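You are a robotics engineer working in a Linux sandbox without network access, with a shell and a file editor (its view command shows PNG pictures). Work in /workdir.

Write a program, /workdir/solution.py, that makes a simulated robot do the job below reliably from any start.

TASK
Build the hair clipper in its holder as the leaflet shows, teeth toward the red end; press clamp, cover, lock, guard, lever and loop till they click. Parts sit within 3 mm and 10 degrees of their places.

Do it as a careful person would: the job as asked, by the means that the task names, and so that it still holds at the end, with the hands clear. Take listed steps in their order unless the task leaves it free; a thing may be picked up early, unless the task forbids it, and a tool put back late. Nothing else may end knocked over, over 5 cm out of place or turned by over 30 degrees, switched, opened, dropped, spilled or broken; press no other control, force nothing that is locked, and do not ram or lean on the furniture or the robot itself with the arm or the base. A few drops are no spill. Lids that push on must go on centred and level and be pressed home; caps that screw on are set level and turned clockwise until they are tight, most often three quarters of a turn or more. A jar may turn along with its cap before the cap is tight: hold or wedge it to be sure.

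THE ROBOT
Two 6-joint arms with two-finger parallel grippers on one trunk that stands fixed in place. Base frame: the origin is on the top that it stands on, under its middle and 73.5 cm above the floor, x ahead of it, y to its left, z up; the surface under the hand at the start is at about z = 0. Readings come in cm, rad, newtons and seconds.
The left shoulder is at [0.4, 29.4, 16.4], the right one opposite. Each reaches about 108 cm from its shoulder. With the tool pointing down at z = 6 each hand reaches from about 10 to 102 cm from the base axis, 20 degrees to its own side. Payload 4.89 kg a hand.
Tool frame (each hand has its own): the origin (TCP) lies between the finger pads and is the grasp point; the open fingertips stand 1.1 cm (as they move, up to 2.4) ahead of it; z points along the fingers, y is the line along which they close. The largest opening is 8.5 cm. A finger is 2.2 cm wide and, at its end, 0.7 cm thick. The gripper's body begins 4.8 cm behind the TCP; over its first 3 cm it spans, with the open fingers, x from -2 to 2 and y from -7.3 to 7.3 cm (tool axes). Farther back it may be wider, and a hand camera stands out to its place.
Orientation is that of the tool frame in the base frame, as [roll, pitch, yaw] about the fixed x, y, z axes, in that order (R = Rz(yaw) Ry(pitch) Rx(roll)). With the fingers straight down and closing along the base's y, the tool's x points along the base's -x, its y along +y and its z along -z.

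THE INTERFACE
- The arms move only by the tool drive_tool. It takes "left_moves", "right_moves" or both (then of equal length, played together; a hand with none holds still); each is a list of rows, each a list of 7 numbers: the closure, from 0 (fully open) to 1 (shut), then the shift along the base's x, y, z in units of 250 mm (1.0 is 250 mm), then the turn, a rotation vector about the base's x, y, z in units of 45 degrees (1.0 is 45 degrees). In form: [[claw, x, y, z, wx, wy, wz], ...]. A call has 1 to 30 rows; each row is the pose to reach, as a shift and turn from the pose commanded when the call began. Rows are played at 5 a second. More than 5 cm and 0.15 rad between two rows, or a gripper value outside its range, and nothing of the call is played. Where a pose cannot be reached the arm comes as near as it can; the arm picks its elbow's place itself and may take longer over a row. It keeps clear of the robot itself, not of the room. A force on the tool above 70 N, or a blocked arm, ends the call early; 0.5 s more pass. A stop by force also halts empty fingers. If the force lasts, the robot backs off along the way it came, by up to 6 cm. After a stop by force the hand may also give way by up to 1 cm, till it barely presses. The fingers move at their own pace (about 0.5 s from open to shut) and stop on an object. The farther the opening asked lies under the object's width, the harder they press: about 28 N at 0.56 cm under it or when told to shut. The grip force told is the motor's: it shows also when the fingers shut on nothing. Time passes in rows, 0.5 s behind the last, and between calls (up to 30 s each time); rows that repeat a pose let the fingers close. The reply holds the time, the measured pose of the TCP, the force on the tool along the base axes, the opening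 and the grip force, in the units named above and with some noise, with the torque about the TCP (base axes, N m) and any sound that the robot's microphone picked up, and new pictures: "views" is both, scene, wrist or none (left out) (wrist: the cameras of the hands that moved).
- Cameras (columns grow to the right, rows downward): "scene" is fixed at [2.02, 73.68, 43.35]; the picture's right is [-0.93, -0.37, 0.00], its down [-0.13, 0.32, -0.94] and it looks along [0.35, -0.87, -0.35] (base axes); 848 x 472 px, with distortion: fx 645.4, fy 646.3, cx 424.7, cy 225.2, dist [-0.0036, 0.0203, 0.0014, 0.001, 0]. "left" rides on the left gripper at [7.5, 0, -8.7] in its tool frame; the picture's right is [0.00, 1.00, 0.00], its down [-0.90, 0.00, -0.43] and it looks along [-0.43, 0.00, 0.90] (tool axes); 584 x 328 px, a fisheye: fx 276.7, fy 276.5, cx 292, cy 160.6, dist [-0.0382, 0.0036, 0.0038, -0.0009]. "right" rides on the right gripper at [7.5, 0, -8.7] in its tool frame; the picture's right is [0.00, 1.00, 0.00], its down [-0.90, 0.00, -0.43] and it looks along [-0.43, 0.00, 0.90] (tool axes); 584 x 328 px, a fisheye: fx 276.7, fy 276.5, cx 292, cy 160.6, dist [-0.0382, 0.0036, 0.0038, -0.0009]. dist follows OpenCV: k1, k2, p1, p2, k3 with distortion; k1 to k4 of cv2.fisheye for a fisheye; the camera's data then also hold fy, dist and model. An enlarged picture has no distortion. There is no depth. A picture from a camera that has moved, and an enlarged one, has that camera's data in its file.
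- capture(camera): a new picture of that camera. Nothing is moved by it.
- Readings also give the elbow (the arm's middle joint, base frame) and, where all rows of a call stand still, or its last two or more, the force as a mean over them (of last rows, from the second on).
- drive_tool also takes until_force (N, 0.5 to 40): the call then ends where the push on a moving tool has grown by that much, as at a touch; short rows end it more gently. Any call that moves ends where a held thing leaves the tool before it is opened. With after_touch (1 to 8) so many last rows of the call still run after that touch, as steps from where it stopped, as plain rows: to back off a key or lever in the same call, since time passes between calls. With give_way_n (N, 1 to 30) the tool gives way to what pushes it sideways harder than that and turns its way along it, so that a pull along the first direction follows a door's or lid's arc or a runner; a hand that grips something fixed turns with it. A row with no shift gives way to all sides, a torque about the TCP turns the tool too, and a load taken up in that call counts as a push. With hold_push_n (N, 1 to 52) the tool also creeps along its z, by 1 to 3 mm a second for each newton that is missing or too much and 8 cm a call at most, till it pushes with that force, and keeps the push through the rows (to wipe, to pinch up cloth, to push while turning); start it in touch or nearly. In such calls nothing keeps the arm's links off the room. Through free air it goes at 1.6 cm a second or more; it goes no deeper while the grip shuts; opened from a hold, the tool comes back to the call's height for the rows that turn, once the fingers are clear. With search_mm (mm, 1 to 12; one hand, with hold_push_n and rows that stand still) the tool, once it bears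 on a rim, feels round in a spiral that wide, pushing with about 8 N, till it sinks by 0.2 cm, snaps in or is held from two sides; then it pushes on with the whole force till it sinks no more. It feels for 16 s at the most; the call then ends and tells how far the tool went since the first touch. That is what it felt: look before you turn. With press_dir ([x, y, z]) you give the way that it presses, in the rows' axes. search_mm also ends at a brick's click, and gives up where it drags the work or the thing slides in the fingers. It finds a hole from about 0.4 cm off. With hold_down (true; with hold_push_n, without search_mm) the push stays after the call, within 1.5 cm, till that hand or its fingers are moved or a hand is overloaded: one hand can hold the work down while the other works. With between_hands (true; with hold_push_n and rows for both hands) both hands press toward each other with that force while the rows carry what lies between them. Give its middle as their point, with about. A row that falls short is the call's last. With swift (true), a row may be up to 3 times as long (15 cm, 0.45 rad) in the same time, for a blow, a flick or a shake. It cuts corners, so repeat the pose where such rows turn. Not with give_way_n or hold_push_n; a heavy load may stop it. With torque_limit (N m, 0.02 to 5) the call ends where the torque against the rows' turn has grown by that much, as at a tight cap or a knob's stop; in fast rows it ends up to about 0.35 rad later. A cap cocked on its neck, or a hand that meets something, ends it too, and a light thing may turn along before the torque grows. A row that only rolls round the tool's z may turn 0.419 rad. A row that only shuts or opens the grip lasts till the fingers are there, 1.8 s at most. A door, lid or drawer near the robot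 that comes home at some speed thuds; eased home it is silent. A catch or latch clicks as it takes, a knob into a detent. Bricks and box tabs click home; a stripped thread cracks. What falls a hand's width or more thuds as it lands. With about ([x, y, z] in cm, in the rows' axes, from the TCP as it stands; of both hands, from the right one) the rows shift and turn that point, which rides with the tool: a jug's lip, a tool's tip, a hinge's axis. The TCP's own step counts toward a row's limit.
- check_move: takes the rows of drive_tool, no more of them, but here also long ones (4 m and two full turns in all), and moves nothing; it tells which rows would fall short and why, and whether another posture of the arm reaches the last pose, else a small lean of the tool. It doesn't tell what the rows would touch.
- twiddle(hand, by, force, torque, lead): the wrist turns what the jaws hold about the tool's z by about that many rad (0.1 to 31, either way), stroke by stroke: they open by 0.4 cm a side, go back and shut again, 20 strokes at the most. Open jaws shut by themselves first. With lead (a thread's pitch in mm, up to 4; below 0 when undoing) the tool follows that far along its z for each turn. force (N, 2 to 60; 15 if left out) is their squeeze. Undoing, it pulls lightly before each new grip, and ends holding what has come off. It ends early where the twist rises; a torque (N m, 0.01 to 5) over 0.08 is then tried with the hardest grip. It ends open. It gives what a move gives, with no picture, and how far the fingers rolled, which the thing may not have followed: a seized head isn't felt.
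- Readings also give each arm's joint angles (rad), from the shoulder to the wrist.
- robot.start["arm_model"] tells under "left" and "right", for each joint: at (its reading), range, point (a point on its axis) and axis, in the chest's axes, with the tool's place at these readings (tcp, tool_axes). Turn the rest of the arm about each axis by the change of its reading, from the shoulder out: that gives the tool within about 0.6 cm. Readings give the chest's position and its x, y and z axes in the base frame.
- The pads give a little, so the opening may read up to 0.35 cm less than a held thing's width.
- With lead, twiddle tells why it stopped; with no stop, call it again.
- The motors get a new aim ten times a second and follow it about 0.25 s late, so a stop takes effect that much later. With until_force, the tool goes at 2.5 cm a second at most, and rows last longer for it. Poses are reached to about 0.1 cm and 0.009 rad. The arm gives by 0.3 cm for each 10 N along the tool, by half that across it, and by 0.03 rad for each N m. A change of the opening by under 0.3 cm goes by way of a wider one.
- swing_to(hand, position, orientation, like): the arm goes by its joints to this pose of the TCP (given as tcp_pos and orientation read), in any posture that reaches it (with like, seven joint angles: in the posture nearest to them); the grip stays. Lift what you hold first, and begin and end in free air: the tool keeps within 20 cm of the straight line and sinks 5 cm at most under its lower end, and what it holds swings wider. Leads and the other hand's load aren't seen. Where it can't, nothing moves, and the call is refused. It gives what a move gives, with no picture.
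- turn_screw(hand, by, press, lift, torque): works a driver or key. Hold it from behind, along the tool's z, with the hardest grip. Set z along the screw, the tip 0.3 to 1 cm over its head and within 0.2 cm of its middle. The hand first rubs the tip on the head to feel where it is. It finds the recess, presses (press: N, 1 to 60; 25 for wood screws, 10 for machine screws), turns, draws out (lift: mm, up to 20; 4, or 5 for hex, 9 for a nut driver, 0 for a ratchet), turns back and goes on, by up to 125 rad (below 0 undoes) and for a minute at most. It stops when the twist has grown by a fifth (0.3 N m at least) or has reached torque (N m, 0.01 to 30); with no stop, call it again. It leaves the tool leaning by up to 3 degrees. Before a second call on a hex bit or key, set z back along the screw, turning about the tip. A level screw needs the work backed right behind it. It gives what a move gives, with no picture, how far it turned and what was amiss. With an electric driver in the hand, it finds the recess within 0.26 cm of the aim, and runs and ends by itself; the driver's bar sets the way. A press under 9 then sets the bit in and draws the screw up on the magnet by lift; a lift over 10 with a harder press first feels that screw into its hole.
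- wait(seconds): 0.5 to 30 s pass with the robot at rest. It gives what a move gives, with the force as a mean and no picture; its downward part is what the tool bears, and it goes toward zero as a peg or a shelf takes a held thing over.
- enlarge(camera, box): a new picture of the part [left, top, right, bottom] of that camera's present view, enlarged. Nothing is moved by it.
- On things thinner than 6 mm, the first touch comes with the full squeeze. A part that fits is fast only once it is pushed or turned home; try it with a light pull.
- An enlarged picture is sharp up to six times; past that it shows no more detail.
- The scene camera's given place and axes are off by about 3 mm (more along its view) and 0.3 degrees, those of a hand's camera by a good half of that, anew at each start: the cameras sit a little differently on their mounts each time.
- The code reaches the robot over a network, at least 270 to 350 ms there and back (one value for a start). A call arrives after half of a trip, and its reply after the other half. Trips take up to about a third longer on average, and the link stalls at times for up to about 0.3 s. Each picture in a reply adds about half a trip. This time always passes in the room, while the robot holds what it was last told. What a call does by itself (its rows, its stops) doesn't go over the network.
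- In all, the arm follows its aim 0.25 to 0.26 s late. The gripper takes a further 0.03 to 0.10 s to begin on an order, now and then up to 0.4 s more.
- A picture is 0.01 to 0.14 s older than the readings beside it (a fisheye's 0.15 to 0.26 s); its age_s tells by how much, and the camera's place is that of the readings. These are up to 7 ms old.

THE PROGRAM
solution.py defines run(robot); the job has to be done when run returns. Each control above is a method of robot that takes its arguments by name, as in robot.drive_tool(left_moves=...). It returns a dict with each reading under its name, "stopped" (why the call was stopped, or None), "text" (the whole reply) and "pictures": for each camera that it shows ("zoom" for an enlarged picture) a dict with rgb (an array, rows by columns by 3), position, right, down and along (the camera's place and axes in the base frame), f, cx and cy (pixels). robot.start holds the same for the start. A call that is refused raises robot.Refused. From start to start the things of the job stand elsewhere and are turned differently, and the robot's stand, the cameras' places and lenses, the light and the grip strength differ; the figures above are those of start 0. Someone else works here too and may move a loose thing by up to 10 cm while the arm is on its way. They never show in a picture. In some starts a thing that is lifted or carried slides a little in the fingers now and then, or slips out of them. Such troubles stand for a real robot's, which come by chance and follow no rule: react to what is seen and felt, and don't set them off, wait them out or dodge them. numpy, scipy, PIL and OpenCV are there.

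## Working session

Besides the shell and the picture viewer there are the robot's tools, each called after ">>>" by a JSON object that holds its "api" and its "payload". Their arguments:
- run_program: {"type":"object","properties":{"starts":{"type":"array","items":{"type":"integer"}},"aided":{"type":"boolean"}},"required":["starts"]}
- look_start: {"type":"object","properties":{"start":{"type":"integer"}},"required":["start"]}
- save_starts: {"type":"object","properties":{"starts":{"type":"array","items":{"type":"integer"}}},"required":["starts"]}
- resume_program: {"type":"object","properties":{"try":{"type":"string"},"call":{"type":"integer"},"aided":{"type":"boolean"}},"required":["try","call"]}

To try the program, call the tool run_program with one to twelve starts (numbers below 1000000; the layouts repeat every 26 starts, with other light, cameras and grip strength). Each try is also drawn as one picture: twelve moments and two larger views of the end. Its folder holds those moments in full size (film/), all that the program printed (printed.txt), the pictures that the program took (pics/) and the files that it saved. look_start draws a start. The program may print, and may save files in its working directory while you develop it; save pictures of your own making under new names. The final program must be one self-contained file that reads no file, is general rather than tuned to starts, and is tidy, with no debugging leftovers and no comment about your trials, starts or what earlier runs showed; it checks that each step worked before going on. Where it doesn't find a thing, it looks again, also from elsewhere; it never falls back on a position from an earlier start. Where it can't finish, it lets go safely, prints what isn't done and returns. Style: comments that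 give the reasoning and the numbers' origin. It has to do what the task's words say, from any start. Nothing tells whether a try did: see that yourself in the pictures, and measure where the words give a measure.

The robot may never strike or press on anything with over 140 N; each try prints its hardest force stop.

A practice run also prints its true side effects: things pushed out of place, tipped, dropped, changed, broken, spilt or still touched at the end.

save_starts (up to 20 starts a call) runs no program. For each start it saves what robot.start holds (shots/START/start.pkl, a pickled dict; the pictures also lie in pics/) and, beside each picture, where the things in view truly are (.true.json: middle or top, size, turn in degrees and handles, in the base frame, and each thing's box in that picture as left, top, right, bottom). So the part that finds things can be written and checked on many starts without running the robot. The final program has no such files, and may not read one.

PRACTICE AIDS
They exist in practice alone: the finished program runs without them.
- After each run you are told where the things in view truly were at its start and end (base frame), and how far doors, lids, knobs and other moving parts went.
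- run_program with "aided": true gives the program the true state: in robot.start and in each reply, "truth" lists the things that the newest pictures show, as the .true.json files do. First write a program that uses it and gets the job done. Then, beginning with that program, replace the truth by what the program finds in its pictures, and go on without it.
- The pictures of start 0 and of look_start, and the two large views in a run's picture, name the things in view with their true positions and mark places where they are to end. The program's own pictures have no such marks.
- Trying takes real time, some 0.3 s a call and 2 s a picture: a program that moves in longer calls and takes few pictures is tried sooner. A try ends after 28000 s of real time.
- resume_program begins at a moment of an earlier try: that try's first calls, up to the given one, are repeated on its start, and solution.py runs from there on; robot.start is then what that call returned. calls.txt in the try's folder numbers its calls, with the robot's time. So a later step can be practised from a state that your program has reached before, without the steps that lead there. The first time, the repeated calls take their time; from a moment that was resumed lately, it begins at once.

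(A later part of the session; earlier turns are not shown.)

>>> {"api": "run_program", "payload": {"starts": [4,13,16,20,23,6], "aided": true}}

```text
start 4: the program ran to its end; ended at 673 s after 227 calls; force stops 0; side effects: none; picture: runs/033_start4/film.png
truly, at the start (base frame, cm): open clipper shell middle [53.5, 34.5, 1.7], turned -130.0 degrees; switch slider middle [18.4, 30.4, 0.9], turned -37.0 degrees; circuit board middle [25.9, -13.6, 2.0], turned -63.0 degrees; battery pack middle [31.9, 25.1, 1.0], turned 76.0 degrees; clipper motor middle [23.2, 9.1, 0.9], turned 6.0 degrees; drive block middle [12.1, 19.9, 0.5], turned 173.0 degrees; gold comb plate middle [28.5, -18.6, 1.5], turned -63.0 degrees; steel comb plate middle [31.6, -24.7, 1.6], turned -63.0 degrees; motor clamp middle [26.6, -2.0, 0.8], turned -50.0 degrees; clipper cover middle [41.5, -26.4, 1.0], turned 109.0 degrees; plate lock middle [39.5, -15.5, 0.5], turned 2.0 degrees; grey guard comb middle [18.0, -23.4, 0.9], turned 76.0 degrees; taper lever middle [38.3, 22.5, 0.6], turned 91.0 degrees; hanging loop middle [44.3, -5.9, 0.5], turned 149.0 degrees; clipper leaflet middle [59.5, -4.3, 13.3], turned -89.0 degrees; practice head leaflet middle [61.3, 67.5, 13.3], turned -90.0 degrees
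truly, at the end (base frame, cm): open clipper shell middle [34.3, 1.7, 4.7], turned -89.0 degrees; switch slider middle [34.4, 6.7, 4.0], turned 18.0 degrees; circuit board middle [25.9, -13.6, 2.0], turned -63.0 degrees; battery pack middle [31.9, 25.1, 1.0], turned 76.0 degrees; clipper motor middle [23.2, 9.1, 0.9], turned 6.0 degrees; drive block middle [12.1, 19.9, 0.5], turned 173.0 degrees; gold comb plate middle [28.5, -18.6, 1.5], turned -63.0 degrees; steel comb plate middle [31.6, -24.7, 1.6], turned -63.0 degrees; motor clamp middle [26.6, -2.0, 0.8], turned -50.0 degrees; clipper cover middle [41.5, -26.4, 1.0], turned 109.0 degrees; plate lock middle [39.5, -15.5, 0.5], turned 2.0 degrees; grey guard comb middle [18.0, -23.4, 0.9], turned 76.0 degrees; taper lever middle [38.3, 22.5, 0.6], turned 91.0 degrees; hanging loop middle [44.3, -5.9, 0.5], turned 149.0 degrees
1 en. Not built in: slider, board, motor, battery, clamp, cover, block, gold plate, steel plate, lock, guard, lever, loop

start 13: the program ran to its end; ended at 1241 s after 639 calls; force stops 0; side effects: none; picture: runs/033_start13/film.png
truly, at the start (base frame, cm): circuit board middle [42.7, -20.8, 2.0], turned -79.0 degrees; battery pack middle [32.2, 31.4, 1.0], turned -12.0 degrees; clipper motor middle [36.0, 20.9, 0.9], turned -19.0 degrees; drive block middle [19.0, -31.1, 0.5], turned 88.0 degrees; gold comb plate middle [43.7, -26.4, 1.5], turned -79.0 degrees; steel comb plate middle [45.0, -33.0, 1.6], turned -79.0 degrees; motor clamp middle [52.5, 29.2, 0.8], turned -146.0 degrees; clipper cover middle [12.8, -24.1, 1.0], turned -176.0 degrees; plate lock middle [51.0, -28.0, 0.5], turned -1.0 degrees; taper lever middle [41.2, 18.3, 0.6], turned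 -66.0 degrees; hanging loop middle [22.9, 32.2, 0.5], turned 174.0 degrees; clipper leaflet middle [60.2, 1.3, 13.3], turned -89.0 degrees; ribbed rest middle [43.9, -27.3, 0.7], turned -79.0 degrees
truly, at the end (base frame, cm): open clipper shell middle [34.3, 1.7, 4.7], turned -90.0 degrees; switch slider middle [35.0, 1.0, 4.3], turned -89.0 degrees; circuit board middle [35.0, 1.0, 5.0], turned -90.0 degrees; battery pack middle [35.1, 5.3, 4.4], turned -90.0 degrees; clipper motor middle [35.0, -2.3, 4.3], turned -89.0 degrees; drive block middle [35.0, -5.7, 5.0], turned -90.0 degrees; gold comb plate middle [35.0, -6.3, 5.6], turned -90.0 degrees; steel comb plate middle [35.0, -6.4, 5.9], turned -90.0 degrees; motor clamp middle [35.0, -2.0, 4.8], turned 89.0 degrees; clipper cover middle [35.0, 2.3, 5.6], turned -91.0 degrees; plate lock middle [35.0, -5.3, 6.6], turned 90.0 degrees; grey guard comb middle [35.0, -8.0, 6.2], turned -91.0 degrees; taper lever middle [31.9, -1.3, 4.8], turned -90.0 degrees; hanging loop middle [35.0, 10.6, 4.7], turned -90.0 degrees
14 all

start 16: the program ran to its end; ended at 2118 s after 868 calls; force stops 0; side effects: none; picture: runs/033_start16/film.png
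truly, at the start (base frame, cm): open clipper shell middle [46.9, 32.8, 1.7], turned 164.0 degrees; switch slider middle [18.2, 4.7, 0.9], turned 44.0 degrees; circuit board middle [29.9, -17.9, 2.0], turned -70.0 degrees; battery pack middle [24.7, 4.2, 1.0], turned -109.0 degrees; clipper motor middle [30.3, 28.7, 0.9], turned 174.0 degrees; drive block middle [20.3, -38.2, 0.5], turned 50.0 degrees; gold comb plate middle [31.9, -23.3, 1.5], turned -70.0 degrees; steel comb plate middle [34.3, -29.6, 1.6], turned -70.0 degrees; motor clamp middle [18.9, -1.4, 0.8], turned -130.0 degrees; clipper cover middle [44.3, -22.3, 1.0], turned 69.0 degrees; plate lock middle [25.1, -6.5, 0.5], turned 151.0 degrees; grey guard comb middle [12.4, -15.8, 0.9], turned 104.0 degrees; taper lever middle [25.0, 22.6, 0.6], turned 33.0 degrees; hanging loop middle [20.7, 29.1, 0.5], turned -63.0 degrees; clipper leaflet middle [60.8, -7.2, 13.3], turned -91.0 degrees; ribbed rest middle [32.3, -24.2, 0.7], turned -70.0 degrees
truly, at the end (base frame, cm): open clipper shell middle [34.3, 1.8, 4.7], turned -90.0 degrees; switch slider middle [35.0, 1.2, 4.3], turned -90.0 degrees; circuit board middle [35.0, 1.1, 5.0], turned -90.0 degrees; battery pack middle [35.0, 5.5, 4.4], turned -90.0 degrees; clipper motor middle [35.0, -2.2, 4.3], turned -89.0 degrees; drive block middle [35.0, -5.6, 5.0], turned -90.0 degrees; gold comb plate middle [35.0, -6.2, 5.6], turned -90.0 degrees; steel comb plate middle [35.1, -6.3, 5.9], turned -90.0 degrees; motor clamp middle [35.0, -2.0, 4.8], turned -90.0 degrees; clipper cover middle [35.0, 2.3, 5.6], turned -90.0 degrees; plate lock middle [35.0, -5.3, 6.6], turned 90.0 degrees; grey guard comb middle [35.0, -7.9, 6.2], turned -91.0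 degrees; taper lever middle [49.6, -6.1, 0.5], turned -46.0 degrees; hanging loop middle [20.7, 29.1, 0.5], turned -63.0 degrees
12 
  truth in seat [ 4.66 17.83 -4.23] yaw 45 tilt 177 [-0.2, 1.1]
Stopped: it would not go in. Not built in: lever, loop

start 20: the program ran to its end; ended at 1360 s after 564 calls; force stops 0; side effects: none; picture: runs/033_start20/film.png
truly, at the start (base frame, cm): open clipper shell middle [46.1, 38.6, 1.7], turned -62.0 degrees; switch slider middle [20.4, 26.1, 0.9], turned -151.0 degrees; circuit board middle [24.7, -14.8, 2.0], turned -115.0 degrees; battery pack middle [12.7, -4.4, 1.0], turned -160.0 degrees; clipper motor middle [31.6, 34.2, 0.9], turned -44.0 degrees; drive block middle [42.2, 2.0, 0.5], turned 160.0 degrees; gold comb plate middle [22.3, -19.9, 1.5], turned -115.0 degrees; steel comb plate middle [19.4, -26.1, 1.6], turned -115.0 degrees; motor clamp middle [10.6, 17.3, 0.8], turned -70.0 degrees; clipper cover middle [36.4, -20.8, 1.0], turned 69.0 degrees; plate lock middle [48.9, -20.9, 0.5], turned 75.0 degrees; grey guard comb middle [0.0, -12.0, 0.9], turned 75.0 degrees; taper lever middle [30.5, 26.0, 0.6], turned -74.0 degrees; hanging loop middle [17.5, 34.2, 0.5], turned 65.0 degrees; clipper leaflet middle [56.3, 6.5, 13.3], turned -90.0 degrees; ribbed rest middle [21.8, -20.8, 0.7], turned -115.0 degrees
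truly, at the end (base frame, cm): open clipper shell middle [29.3, 6.7, 4.7], turned -90.0 degrees; circuit board middle [30.1, 6.1, 5.0], turned -90.0 degrees; battery pack middle [30.1, 10.4, 4.4], turned -90.0 degrees; clipper motor middle [30.0, 2.7, 4.3], turned -90.0 degrees; drive block middle [43.4, 2.1, 0.5], turned -177.0 degrees; gold comb plate middle [22.3, -19.9, 1.5], turned -115.0 degrees; steel comb plate middle [19.4, -26.1, 1.6], turned -115.0 degrees; motor clamp middle [30.1, 3.0, 4.8], turned -90.0 degrees; clipper cover middle [39.1, 1.5, 1.0], turned -99.0 degrees; plate lock middle [48.9, -20.9, 0.5], turned 75.0 degrees; grey guard comb middle [0.0, -12.0, 0.9], turned 75.0 degrees; taper lever middle [30.5, 26.0, 0.6], turned -74.0 degrees; hanging loop middle [17.5, 34.2, 0.5], turned 65.0 degrees
6 , 2.0]
Stopped: it is nowhere to be seen. Not built in: cover, block, gold plate, steel plate, lock, guard, lever, loop

start 23: the program ran to its end; ended at 3794 s after 1578 calls; force stops 0; side effects: none; picture: runs/033_start23/film.png
truly, at the start (base frame, cm): open clipper shell middle [24.6, 18.9, 1.7], turned 44.0 degrees; switch slider middle [19.8, -4.1, 0.9], turned -51.0 degrees; circuit board middle [34.0, -22.3, 2.0], turned -90.0 degrees; battery pack middle [58.2, 23.3, 1.0], turned 142.0 degrees; drive block middle [20.9, -13.5, 0.5], turned -99.0 degrees; gold comb plate middle [34.0, -28.0, 1.5], turned -90.0 degrees; steel comb plate middle [34.0, -34.8, 1.6], turned -90.0 degrees; motor clamp middle [14.0, -8.0, 0.8], turned 156.0 degrees; clipper cover middle [43.2, -22.1, 1.0], turned 127.0 degrees; plate lock middle [58.5, -31.1, 0.5], turned -53.0 degrees; grey guard comb middle [23.5, -26.6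, 0.9], turned -53.0 degrees; taper lever middle [16.1, 3.2, 0.6], turned 103.0 degrees; hanging loop middle [46.4, 26.6, 0.5], turned -54.0 degrees; clipper leaflet middle [60.9, -4.5, 13.3], turned -90.0 degrees; ribbed rest middle [34.0, -29.0, 0.7], turned -90.0 degrees; practice head leaflet middle [61.4, 62.5, 13.3], turned -90.0 degrees
truly, at the end (base frame, cm): open clipper shell middle [34.2, -3.3, 4.7], turned -90.0 degrees; switch slider middle [35.0, -4.0, 4.3], turned 89.0 degrees; circuit board middle [34.9, -4.0, 5.0], turned -90.0 degrees; battery pack middle [34.9, 0.4, 4.4], turned -90.0 degrees; clipper motor middle [35.0, -7.3, 4.3], turned -89.0 degrees; drive block middle [35.0, -10.7, 5.1], turned -90.0 degrees; gold comb plate middle [36.1, -14.4, 2.2], turned -90.0 degrees; steel comb plate middle [35.0, -11.5, 5.6], turned -90.0 degrees; motor clamp middle [35.0, -7.1, 4.8], turned -90.0 degrees; clipper cover middle [34.9, -2.8, 5.6], turned -90.0 degrees; plate lock middle [35.0, -10.4, 6.5], turned -90.0 degrees; grey guard comb middle [35.0, -13.0, 6.2], turned -90.0 degrees; taper lever middle [33.6, -7.6, 7.1], turned 130.0 degrees; hanging loop middle [46.4, 26.6, 0.5], turned -54.0 degrees
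12 2 2.37] yaw -140 tilt 0 [6.6, 7.7]
Stopped: it is not to be found where a hand can get at it. Not built in: lever, loop

start 6: the program ran to its end; ended at 1757 s after 821 calls; force stops 0; side effects: none; picture: runs/033_start6/film.png
truly, at the start (base frame, cm): open clipper shell middle [42.4, 36.3, 1.7], turned 94.0 degrees; switch slider middle [43.2, -9.1, 0.9], turned -29.0 degrees; circuit board middle [28.8, -21.4, 2.0], turned -84.0 degrees; battery pack middle [43.8, 4.9, 1.0], turned -169.0 degrees; clipper motor middle [35.0, 35.1, 0.9], turned -101.0 degrees; drive block middle [11.3, -3.4, 0.5], turned -2.0 degrees; gold comb plate middle [29.4, -27.1, 1.5], turned -84.0 degrees; steel comb plate middle [30.2, -33.8, 1.6], turned -84.0 degrees; motor clamp middle [21.2, -4.8, 0.8], turned 88.0 degrees; clipper cover middle [46.0, -35.7, 1.0], turned -166.0 degrees; plate lock middle [36.4, -16.6, 0.5], turned -20.0 degrees; grey guard comb middle [18.6, -32.2, 0.9], turned -66.0 degrees; taper lever middle [21.9, 33.8, 0.6], turned -171.0 degrees; hanging loop middle [24.9, 8.0, 0.5], turned -12.0 degrees; clipper leaflet middle [59.2, 0.7, 13.3], turned -90.0 degrees; ribbed rest middle [29.5, -28.1, 0.7], turned -84.0 degrees
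truly, at the end (base frame, cm): open clipper shell middle [34.3, 1.7, 4.7], turned -91.0 degrees; circuit board middle [35.1, 1.0, 5.0], turned -90.0 degrees; battery pack middle [35.1, 5.4, 4.4], turned -91.0 degrees; clipper motor middle [35.0, -2.3, 4.3], turned -90.0 degrees; drive block middle [35.0, -5.7, 5.0], turned -92.0 degrees; gold comb plate middle [34.9, -6.3, 5.6], turned -91.0 degrees; steel comb plate middle [34.9, -6.5, 5.9], turned -92.0 degrees; motor clamp middle [35.0, -2.0, 4.8], turned -91.0 degrees; clipper cover middle [35.0, 2.3, 5.6], turned -91.0 degrees; plate lock middle [34.9, -5.3, 6.6], turned 89.0 degrees; grey guard comb middle [34.9, -8.0, 6.2], turned -91.0 degrees; taper lever middle [31.8, -1.3, 4.8], turned -91.0 degrees; hanging loop middle [26.0, 24.1, 0.5], turned -89.0 degrees
13 ll 819
  truth in seat [-13.47  -8.91  -4.15] yaw 1 tilt 180 [0.0, 0.9]
Stopped: it would not go in. Not built in: loop
```

```bash
cd /workdir && cat > dev/pl <<'E'
#!/bin/bash
# pl run [cols]: log of the drops onto the holder
awk '/^== /{p=0; h=$0} /DROPPED|left the tool/{if(!p)print h; p=1} p' runs/$1/log.txt | grep -v "TOUCH\|touch\|in fingers True\|choose\|seated True\|lower True" | sed 's/  */ /g; s/\(grasp .* w [0-9.]*\) \[.*/\1/; s/hand would fall short/WFS/; s/the arm would meet//; s/; no clear.*//; s/; another.*//; s/array(//g; s/ cpu .*//; s/q \[\([0-9.]*\)[^]]*\]/q \1/' | cut -c1-${2:-130}
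E
chmod +x dev/pl; for s in 4 13 20; do echo "#### $s"; dev/pl 033_start$s; done
```

```text
#### 4
== slider t 214 call 70
 DROPPED from [-4.3 -0.6 8.5] t 272 call 94
 perched ([-6.6, -0.7, 4.2]), 120) truth ([-6.6, -0.6, 4. ]), 'tilt', 90) views 026 031
 pinch False yaw 90 span 1.7 w 2.87 tips 4.60 short 0.14 cost 3.7 call 109
 perched ([-6.1, -0.7, 3.8]), 119) truth ([-6.2, -0.6, 4. ]), 'tilt', 90) views 026 033
 pinch False yaw -30 span 1.7 w 2.99 tips 4.97 short -0.07 cost 7.7 call 124
 perched ([-6. , -0.7, 3.4]), 122) truth ([-6.2, -0.6, 4. ]), 'tilt', 90) views 026 035
 pinch False yaw 60 span 1.8 w 3.05 tips 4.60 short 0.00 cost 8.5 call 137
 perched ([-6.1, -0.6, 3.4]), 124) truth ([-6.2, -0.6, 4. ]), 'tilt', 90) views 026 037
 pinch False yaw -60 span 1.9 w 3.03 tips 4.97 short 0.05 cost 9.9 call 155
 perched ([-6.4, -0.7, 3.9]), 123) truth ([-6.3, -0.6, 4. ]), 'tilt', 90) views 026 039
 pinch False yaw -0 span 2.0 w 3.19 tips 4.60 short 0.06 cost 7.3 call 170
 perched ([-6.3, -0.7, 3.8]), 122) truth ([-6.3, -0.6, 4. ]), 'tilt', 90) views 026 041
 pinch False yaw 30 span 1.9 w 3.11 tips 4.97 short 0.04 cost 7.9 call 180
 perched ([-6.2, -0.7, 3.5]), 125) truth ([-6.3, -0.6, 4. ]), 'tilt', 90) views 026 043
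 pinch False yaw 90 span 1.8 w 2.99 tips 4.60 short -0.05 cost 8.0 call 193
 perched ([-6.2, -0.7, 3.9]), 123) truth ([-6.2, -0.6, 4. ]), 'tilt', 90) views 026 045
 pinch False yaw -60 span 2.0 w 3.19 tips 4.60 short 0.07 cost 6.1 call 204
 perched ([-6.2, -0.7, 3.7]), 134) truth ([-6.2, -0.6, 4. ]), 'tilt', 90) views 026 047
 truth in seat [-5.56 -0.53 -0.28] yaw 108 tilt 90 [3.4, 4.6]
Stopped: it is nowhere to be seen. Not built in: slider, board, motor, battery, clamp, cover, block, gold plate, steel plate, lock
#### 13
== lock t 703 call 373
 DROPPED from [5.2 0.4 9.5] t 742 call 391
 perched ([5.4, 0.5, 5.8]), 330) truth ([5. , 0.3, 6.7]), 'tilt', 25) views 087 092
 pinch True yaw -90 span 2.1 w 1.50 tips 6.35 short 0.28 cost 4.9 call 402
 moved aside [44. -6. 3.1] lean 0 t 787 call 407
 recognise True q 0.85 at [43.8, -6.2, 0.5] err [0. 0.] 0 tilt 0 est 0
 grasp ('left', True, 0, 0) w 1.38
 moved aside [ 44. -15.1 2.6] lean 0 t 818 call 427
 recognise True q 0.73 at [43.9, -15.1, 0.5] err [ 0. -0.] 0 tilt 0 est 0
 grasp ('left', False, 0, 0) w 3.41
 truth in seat [ 0.03 -0.02 0.07] yaw -180 tilt 0 [6.1, 7.1]
== guard t 858 call 452
 DROPPED from [ 9. -1.1 8.5] t 905 call 473
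 perched None truth ([19.6, -2.4, 0.9]), 'tilt', 0) views 101 106
 search at [32.6, -19.1, 0.9] err [-0. 0.1] 1 tilt 0 est 0
 recognise True q 0.7 at [32.6, -19.1, 0.9] err [ 0. -0.1] -0 tilt 0 est 0
 grasp ('left', False, 0, 0) w 5.26
 [959 505] heard: snap [1.4, -1.5, 4.1] 5.26
 truth in seat [-0.02 0. -0.08] yaw -1 tilt 0 [5.3, 7.0]
== lever t 964 call 508
 DROPPED from [ 2.4 -0.6 8.5] t 997 call 526
 perched ([ 1.1, -1. , 6.8]), 284) truth ([ 1.2, -1. , 7.1]), 'tilt', 0) views 113 118
 pinch False yaw 0 span 1.8 w 2.98 tips 6.35 short 0.16 cost -0.3 call 538
 perched ([ 1.5, -0. , 6.3]), 268) truth ([1.4, 0.1, 7.1]), 'tilt', 0) views 113 120
 pinch True yaw 30 span 2.4 w 1.19 tips 6.35 short 0.19 cost 2.9 call 549
 moved aside [25.9 -0.1 2.4] lean 0 t 1078 call 554
 recognise True q 0.82 at [26.1, 0.3, 0.6] err [-0. 0.] -0 tilt 0 est 0
 grasp ('left', False, 0, 0) w 4.02
 truth in seat [ 0.05 -0.02 0.07] yaw 0 tilt 0 [4.2, 5.3]
== loop t 1122 call 583
 DROPPED from [-8.1 0.5 8.5] t 1173 call 603
 perched None truth ([-0.3, 7.8, 0.5]), 'tilt', 0) views 126 131
 search at [42.8, 0.8, 0.5] err [-0. -0.1] -0 tilt 0 est 0
 recognise True q 0.71 at [42.8, 0.8, 0.5] err [ 0. -0.] -0 tilt 0 est 0
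 grasp ('left', False, 0, 0) w 2.02
 truth in seat [ 0.1 -0.04 0.05] yaw 0 tilt 0 [4.2, 5.1]
#### 20
== motor t 447 call 181
 DROPPED from [3.1 0.6 6.9] t 486 call 200
 perched ([ 2.8, -0.3, 4.8]), 521) truth ([2.9, 0.1, 4.9]), 'tilt', 26) views 045 050
 pinch True yaw 30 span 3.8 w 3.33 tips 4.60 short 0.17 cost 3.4 call 210
 moved aside [20.1 2.9 3.9] lean 0 t 534 call 215
 recognise True q 0.8 at [20.8, 2.0, 0.9] err [0. 0.1] 0 tilt 0 est 0
 grasp ('right', False, 0, 0) w 2.27
 truth in seat [ 0.01 -0.01 0.03] yaw -0 tilt 0 [3.4, 5.2]
== battery t 580 call 244
 DROPPED from [-5.2 -0.2 8.5] t 629 call 266
 perched ([-4.8, -0.1, 4.3]), 942) truth ([-4.5, -0.4, 5.7]), 'tilt', 44) views 057 062
 pinch False yaw -0 span 5.0 w 6.16 tips 3.79 short 0.04 cost 2.5 call 277
 perched ([-4.7, 0. , 4.6]), 1025) truth ([-4.4, -0.1, 5.8]), 'tilt', 43) views 057 064
 pinch True yaw 30 span 4.9 w 3.22 tips 4.60 short 0.32 cost 5.2 call 288
 moved aside [20. 9. 3.1] lean 0 t 708 call 293
 recognise True q 0.85 at [19.9, 8.6, 1.0] err [0.1 0. ] 0 tilt 0 est 0
 grasp ('right', False, 0, 0) w 2.59
 lower False off [0.17 0.17 0.65] F [-1.13 -0.89 7.39] w 2.59
 truth in seat [-0.1 0.01 0.07] yaw 1 tilt 0 [3.4, 5.3]
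== clamp t 785 call 344
 DROPPED from [5.7 1. 8.5] t 827 call 365
 perched ([5.8, 0.8, 4.9]), 323) truth ([6. , 1.1, 5.2]), 'tilt', 90) views 072 077
 pinch True yaw 30 span 3.5 w 3.32 tips 4.60 short 0.02 cost 2.6 call 374
 moved aside [38.1 -9. 2.5] lean 0 t 871 call 379
 recognise True q 0.79 at [38.0, -8.8, 0.6] err [ 0. -0.1] 1 tilt 90 est 90
 grasp ('right', False, 180, 90) w 3.17
 moved aside [ 30. -14.7 2.2] lean 60 t 907 call 396
 recognise True q 0.73 at [32.3, -15.0, 0.6] err [-0. -0.1] 1 tilt 90 est 90
 grasp ('right', False, 180, 60) w 3.13
 moved aside [ 45.8 -25.3 2.3] lean 60 t 953 call 414
 recognise True q 0.82 at [47.0, -27.0, 0.8] err [ 0. -0.] 0 tilt 0 est 0
 grasp ('right', False, 0, 0) w 3.15
 truth in seat [ 0.01 0.05 -0. ] yaw -0 tilt 0 [4.0, 5.6]
== cover t 996 call 435
 DROPPED from [2.1 1.4 8.5] t 1037 call 456
 perched ([3.4, 5.5, 8.6]), 1410) truth ([4. , 9.1, 1. ]), 'tilt', 180) views 089 094
 pinch False yaw -30 span 5.5 w 6.73 tips 8.09 short 0.03 cost 3.1 call 467
 perched ([3.2, 5.5, 8.9]), 1543) truth ([4. , 9.1, 1. ]), 'tilt', 180) views 089 096
 pinch False yaw -60 span 6.6 w 7.85 tips 8.39 short 0.02 cost 4.2 call 477
 perched ([3.1, 5.5, 8.9]), 1549) truth ([4. , 9.1, 1. ]), 'tilt', 180) views 089 098
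 pinch False yaw 90 span 6.9 w 8.10 tips 8.39 short -0.01 cost 4.5 call 492
 perched ([3.3, 5.5, 8.8]), 1504) truth ([4. , 9.1, 1. ]), 'tilt', 180) views 089 100
 pinch False yaw -0 span 6.6 w 7.83 tips 8.29 short -0.00 cost 4.4 call 504
 perched ([3.2, 5.5, 8.8]), 1550) truth ([4. , 9.1, 1. ]), 'tilt', 180) views 089 102
 STOPPED at [27. 18.6 34. ] goals [[27.0, 18.5, 34.0], [35.5, 2.3, 15.2], [35.5, 2.3, 15.2]] -0.008437274392060212 is not a number
 perched ([3.3, 5.5, 8.9]), 1454) truth ([4. , 9.1, 1. ]), 'tilt', 180) views 089 104
 pinch False yaw 30 span 7.2 w 8.44 tips 8.39 short 0.02 cost 5.0 call 519
 perched ([3.3, 5.5, 8.1]), 1535) truth ([4. , 9.1, 1. ]), 'tilt', 180) views 089 106
 pinch False yaw -0 span 5.4 w 6.65 tips 7.59 short 0.00 cost 3.0 call 530
 perched ([3.3, 5.5, 8.8]), 1521) truth ([4. , 9.1, 1. ]), 'tilt', 180) views 089 108
 pinch False yaw -30 span 5.7 w 6.92 tips 8.29 short 0.01 cost 3.3 call 541
 perched ([3.3, 5.5, 8.9]), 1505) truth ([4. , 9.1, 1. ]), 'tilt', 180) views 089 110
 truth in seat [ 5.79 9.04 -4.57] yaw -9 tilt 180 [0.0, 2.0]
Stopped: it is nowhere to be seen. Not built in: cover, block, gold plate, steel plate, lock, guard, lever, loop
```

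```bash
cd /workdir && wc -l src/*.py && cat mk && ls && cat src/65_perched.py
```

```text
   14 src/00_head.py
  197 src/10_geom.py
  186 src/20_models.py
   87 src/25_parts.py
  203 src/30_vision.py
  201 src/40_arm.py
  103 src/50_room.py
  182 src/55_find.py
  107 src/60_holds.py
   61 src/65_perched.py
  536 src/80_job.py
 1877 total
#!/bin/bash
# mk hooks aid exp1 : builds solution.py from the sources and these dev files
cd /workdir; cat src/*.py > solution.py; for f in "$@"; do if [ -f dev/$f.py ]; then cat dev/$f.py; else echo "$f"; fi >> solution.py; done; python3 -m py_compile solution.py; rm -rf __pycache__
dev
mk
pics
runs
shots
solution.py
src
start0
v
# ---------------------------------------------------------------- a part that has fallen onto the holder

def news(before, after):
    """Which pixels of the later of two views from one pose show a thing that was not there."""
    pixels = np.dstack(np.meshgrid(*(np.arange(n) for n in after.size)))
    old, new = log_colours(before, after.meet(pixels, 4))[0], np.log(after.smooth + 8)
    play = np.ones((5, 5))
    step = np.maximum(new - cv2.dilate(old, play), cv2.erode(old, play) - new).max(2)
    mask = cv2.morphologyEx((step > 0.25).astype(np.uint8), cv2.MORPH_CLOSE, np.ones((9, 9)))
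    mask = cv2.morphologyEx(mask, cv2.MORPH_OPEN, np.ones((3, 3)))
    for outline in cv2.findContours(mask, cv2.RETR_EXTERNAL, cv2.CHAIN_APPROX_SIMPLE)[0]:
        cv2.fillConvexPoly(mask, cv2.convexHull(outline), 1)
    return mask


def perched(befores, afters, holder_at):
    """The section through the middle of what is new on the holder, as points; None if there is nothing.
    Seen from two sides, it covers the same points best at the level of its middle."""
    grid = apply(holder_at, np.mgrid[-20:20:0.15, -12:12:0.15, 0:1].transpose(1, 2, 3, 0)[:, :, 0])
    masks, best = [news(*views) for views in zip(befores, afters)], np.zeros((0, 3))
    for z in np.arange(0.2, 9, 0.1):
        level = grid + [0, 0, z]
        both = np.min([cv2.remap(mask, view.project(level).astype(np.float32), None, cv2.INTER_NEAREST)
                       for mask, view in zip(masks, afters)], axis=0)
        count, labels = cv2.connectedComponents(both)
        for section in (level[labels == label] for label in range(1, count)):
            if len(section) > len(best) and (np.abs(apply(inv(holder_at), section.mean(0))[:2]) < (12.5, 5.5)).all():
                best = section
    return best if len(best) > 30 else None


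class Pinch(Hold):
    """A grip from above on a part of which only a section is known. place: a level frame in that section.
    floor: points on top of what the part lies on; the fingertips stay over them."""

    def __init__(self, part, arm, place, section, floor):
        super().__init__(part, arm, 0, False, 0, 0, 0)
        x, y, _ = apply(inv(place), section).T
        low, high = (end(y[np.abs(x) <= max(FINGER_WIDTH / 2, np.abs(x).min())]) for end in (np.min, np.max))
        place = place @ pose(y=(low + high) / 2)
        # The section comes out too wide, and the part may turn as the fingers close.
        self.widest, self.direct, self.slack = high - low, False, part.shape.reach / 3
        self.width, self.opening = max(0.55 * self.widest, self.widest - 1.5), self.widest + SPARE_OPENING
        x, y, z = apply(inv(place), floor).T
        tips = max(-0.5, 0.1 + z[(np.abs(x) < FINGER_WIDTH / 2 + 0.15) & (np.abs(y) < self.opening / 2 + 0.85)].max())
        self.at = place @ pose(z=tips + tip_depth(self.width))
        self.held = inv(self.at) @ place @ pose(*-part.shape.middle - [0, 0, self.slack])
        self.cost = self.widest + 5 * tips + 1.5 * np.linalg.norm(place[:3, 3] - section.mean(0))


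def pinches_of(part, arm, section, solids):
    """solids: the (shape, pose) pairs that the part may lie on."""
    floor = np.mgrid[-6:6:0.15, -6:6:0.15, 0:1].reshape(3, -1).T + section.mean(0) * [1, 1, 0]
    floor = floor[np.linalg.norm(floor[:, None, :2] - section[:, :2], axis=2).min(1) > 0.15]
    for step in 8 / 2 ** np.arange(1, 8):
        floor[:, 2] += step * np.any([shape.hides(apply(inv(T), floor + [0, 0, step]), 1e4 * UP)
                                      for shape, T in solids], axis=0)
    return [Pinch(part, arm, pose(*section.mean(0), yaw) @ pose(shift), section, floor)
            for yaw in range(0, 360, 15) for shift in np.arange(-1.2, 1.3, 0.4)]
```

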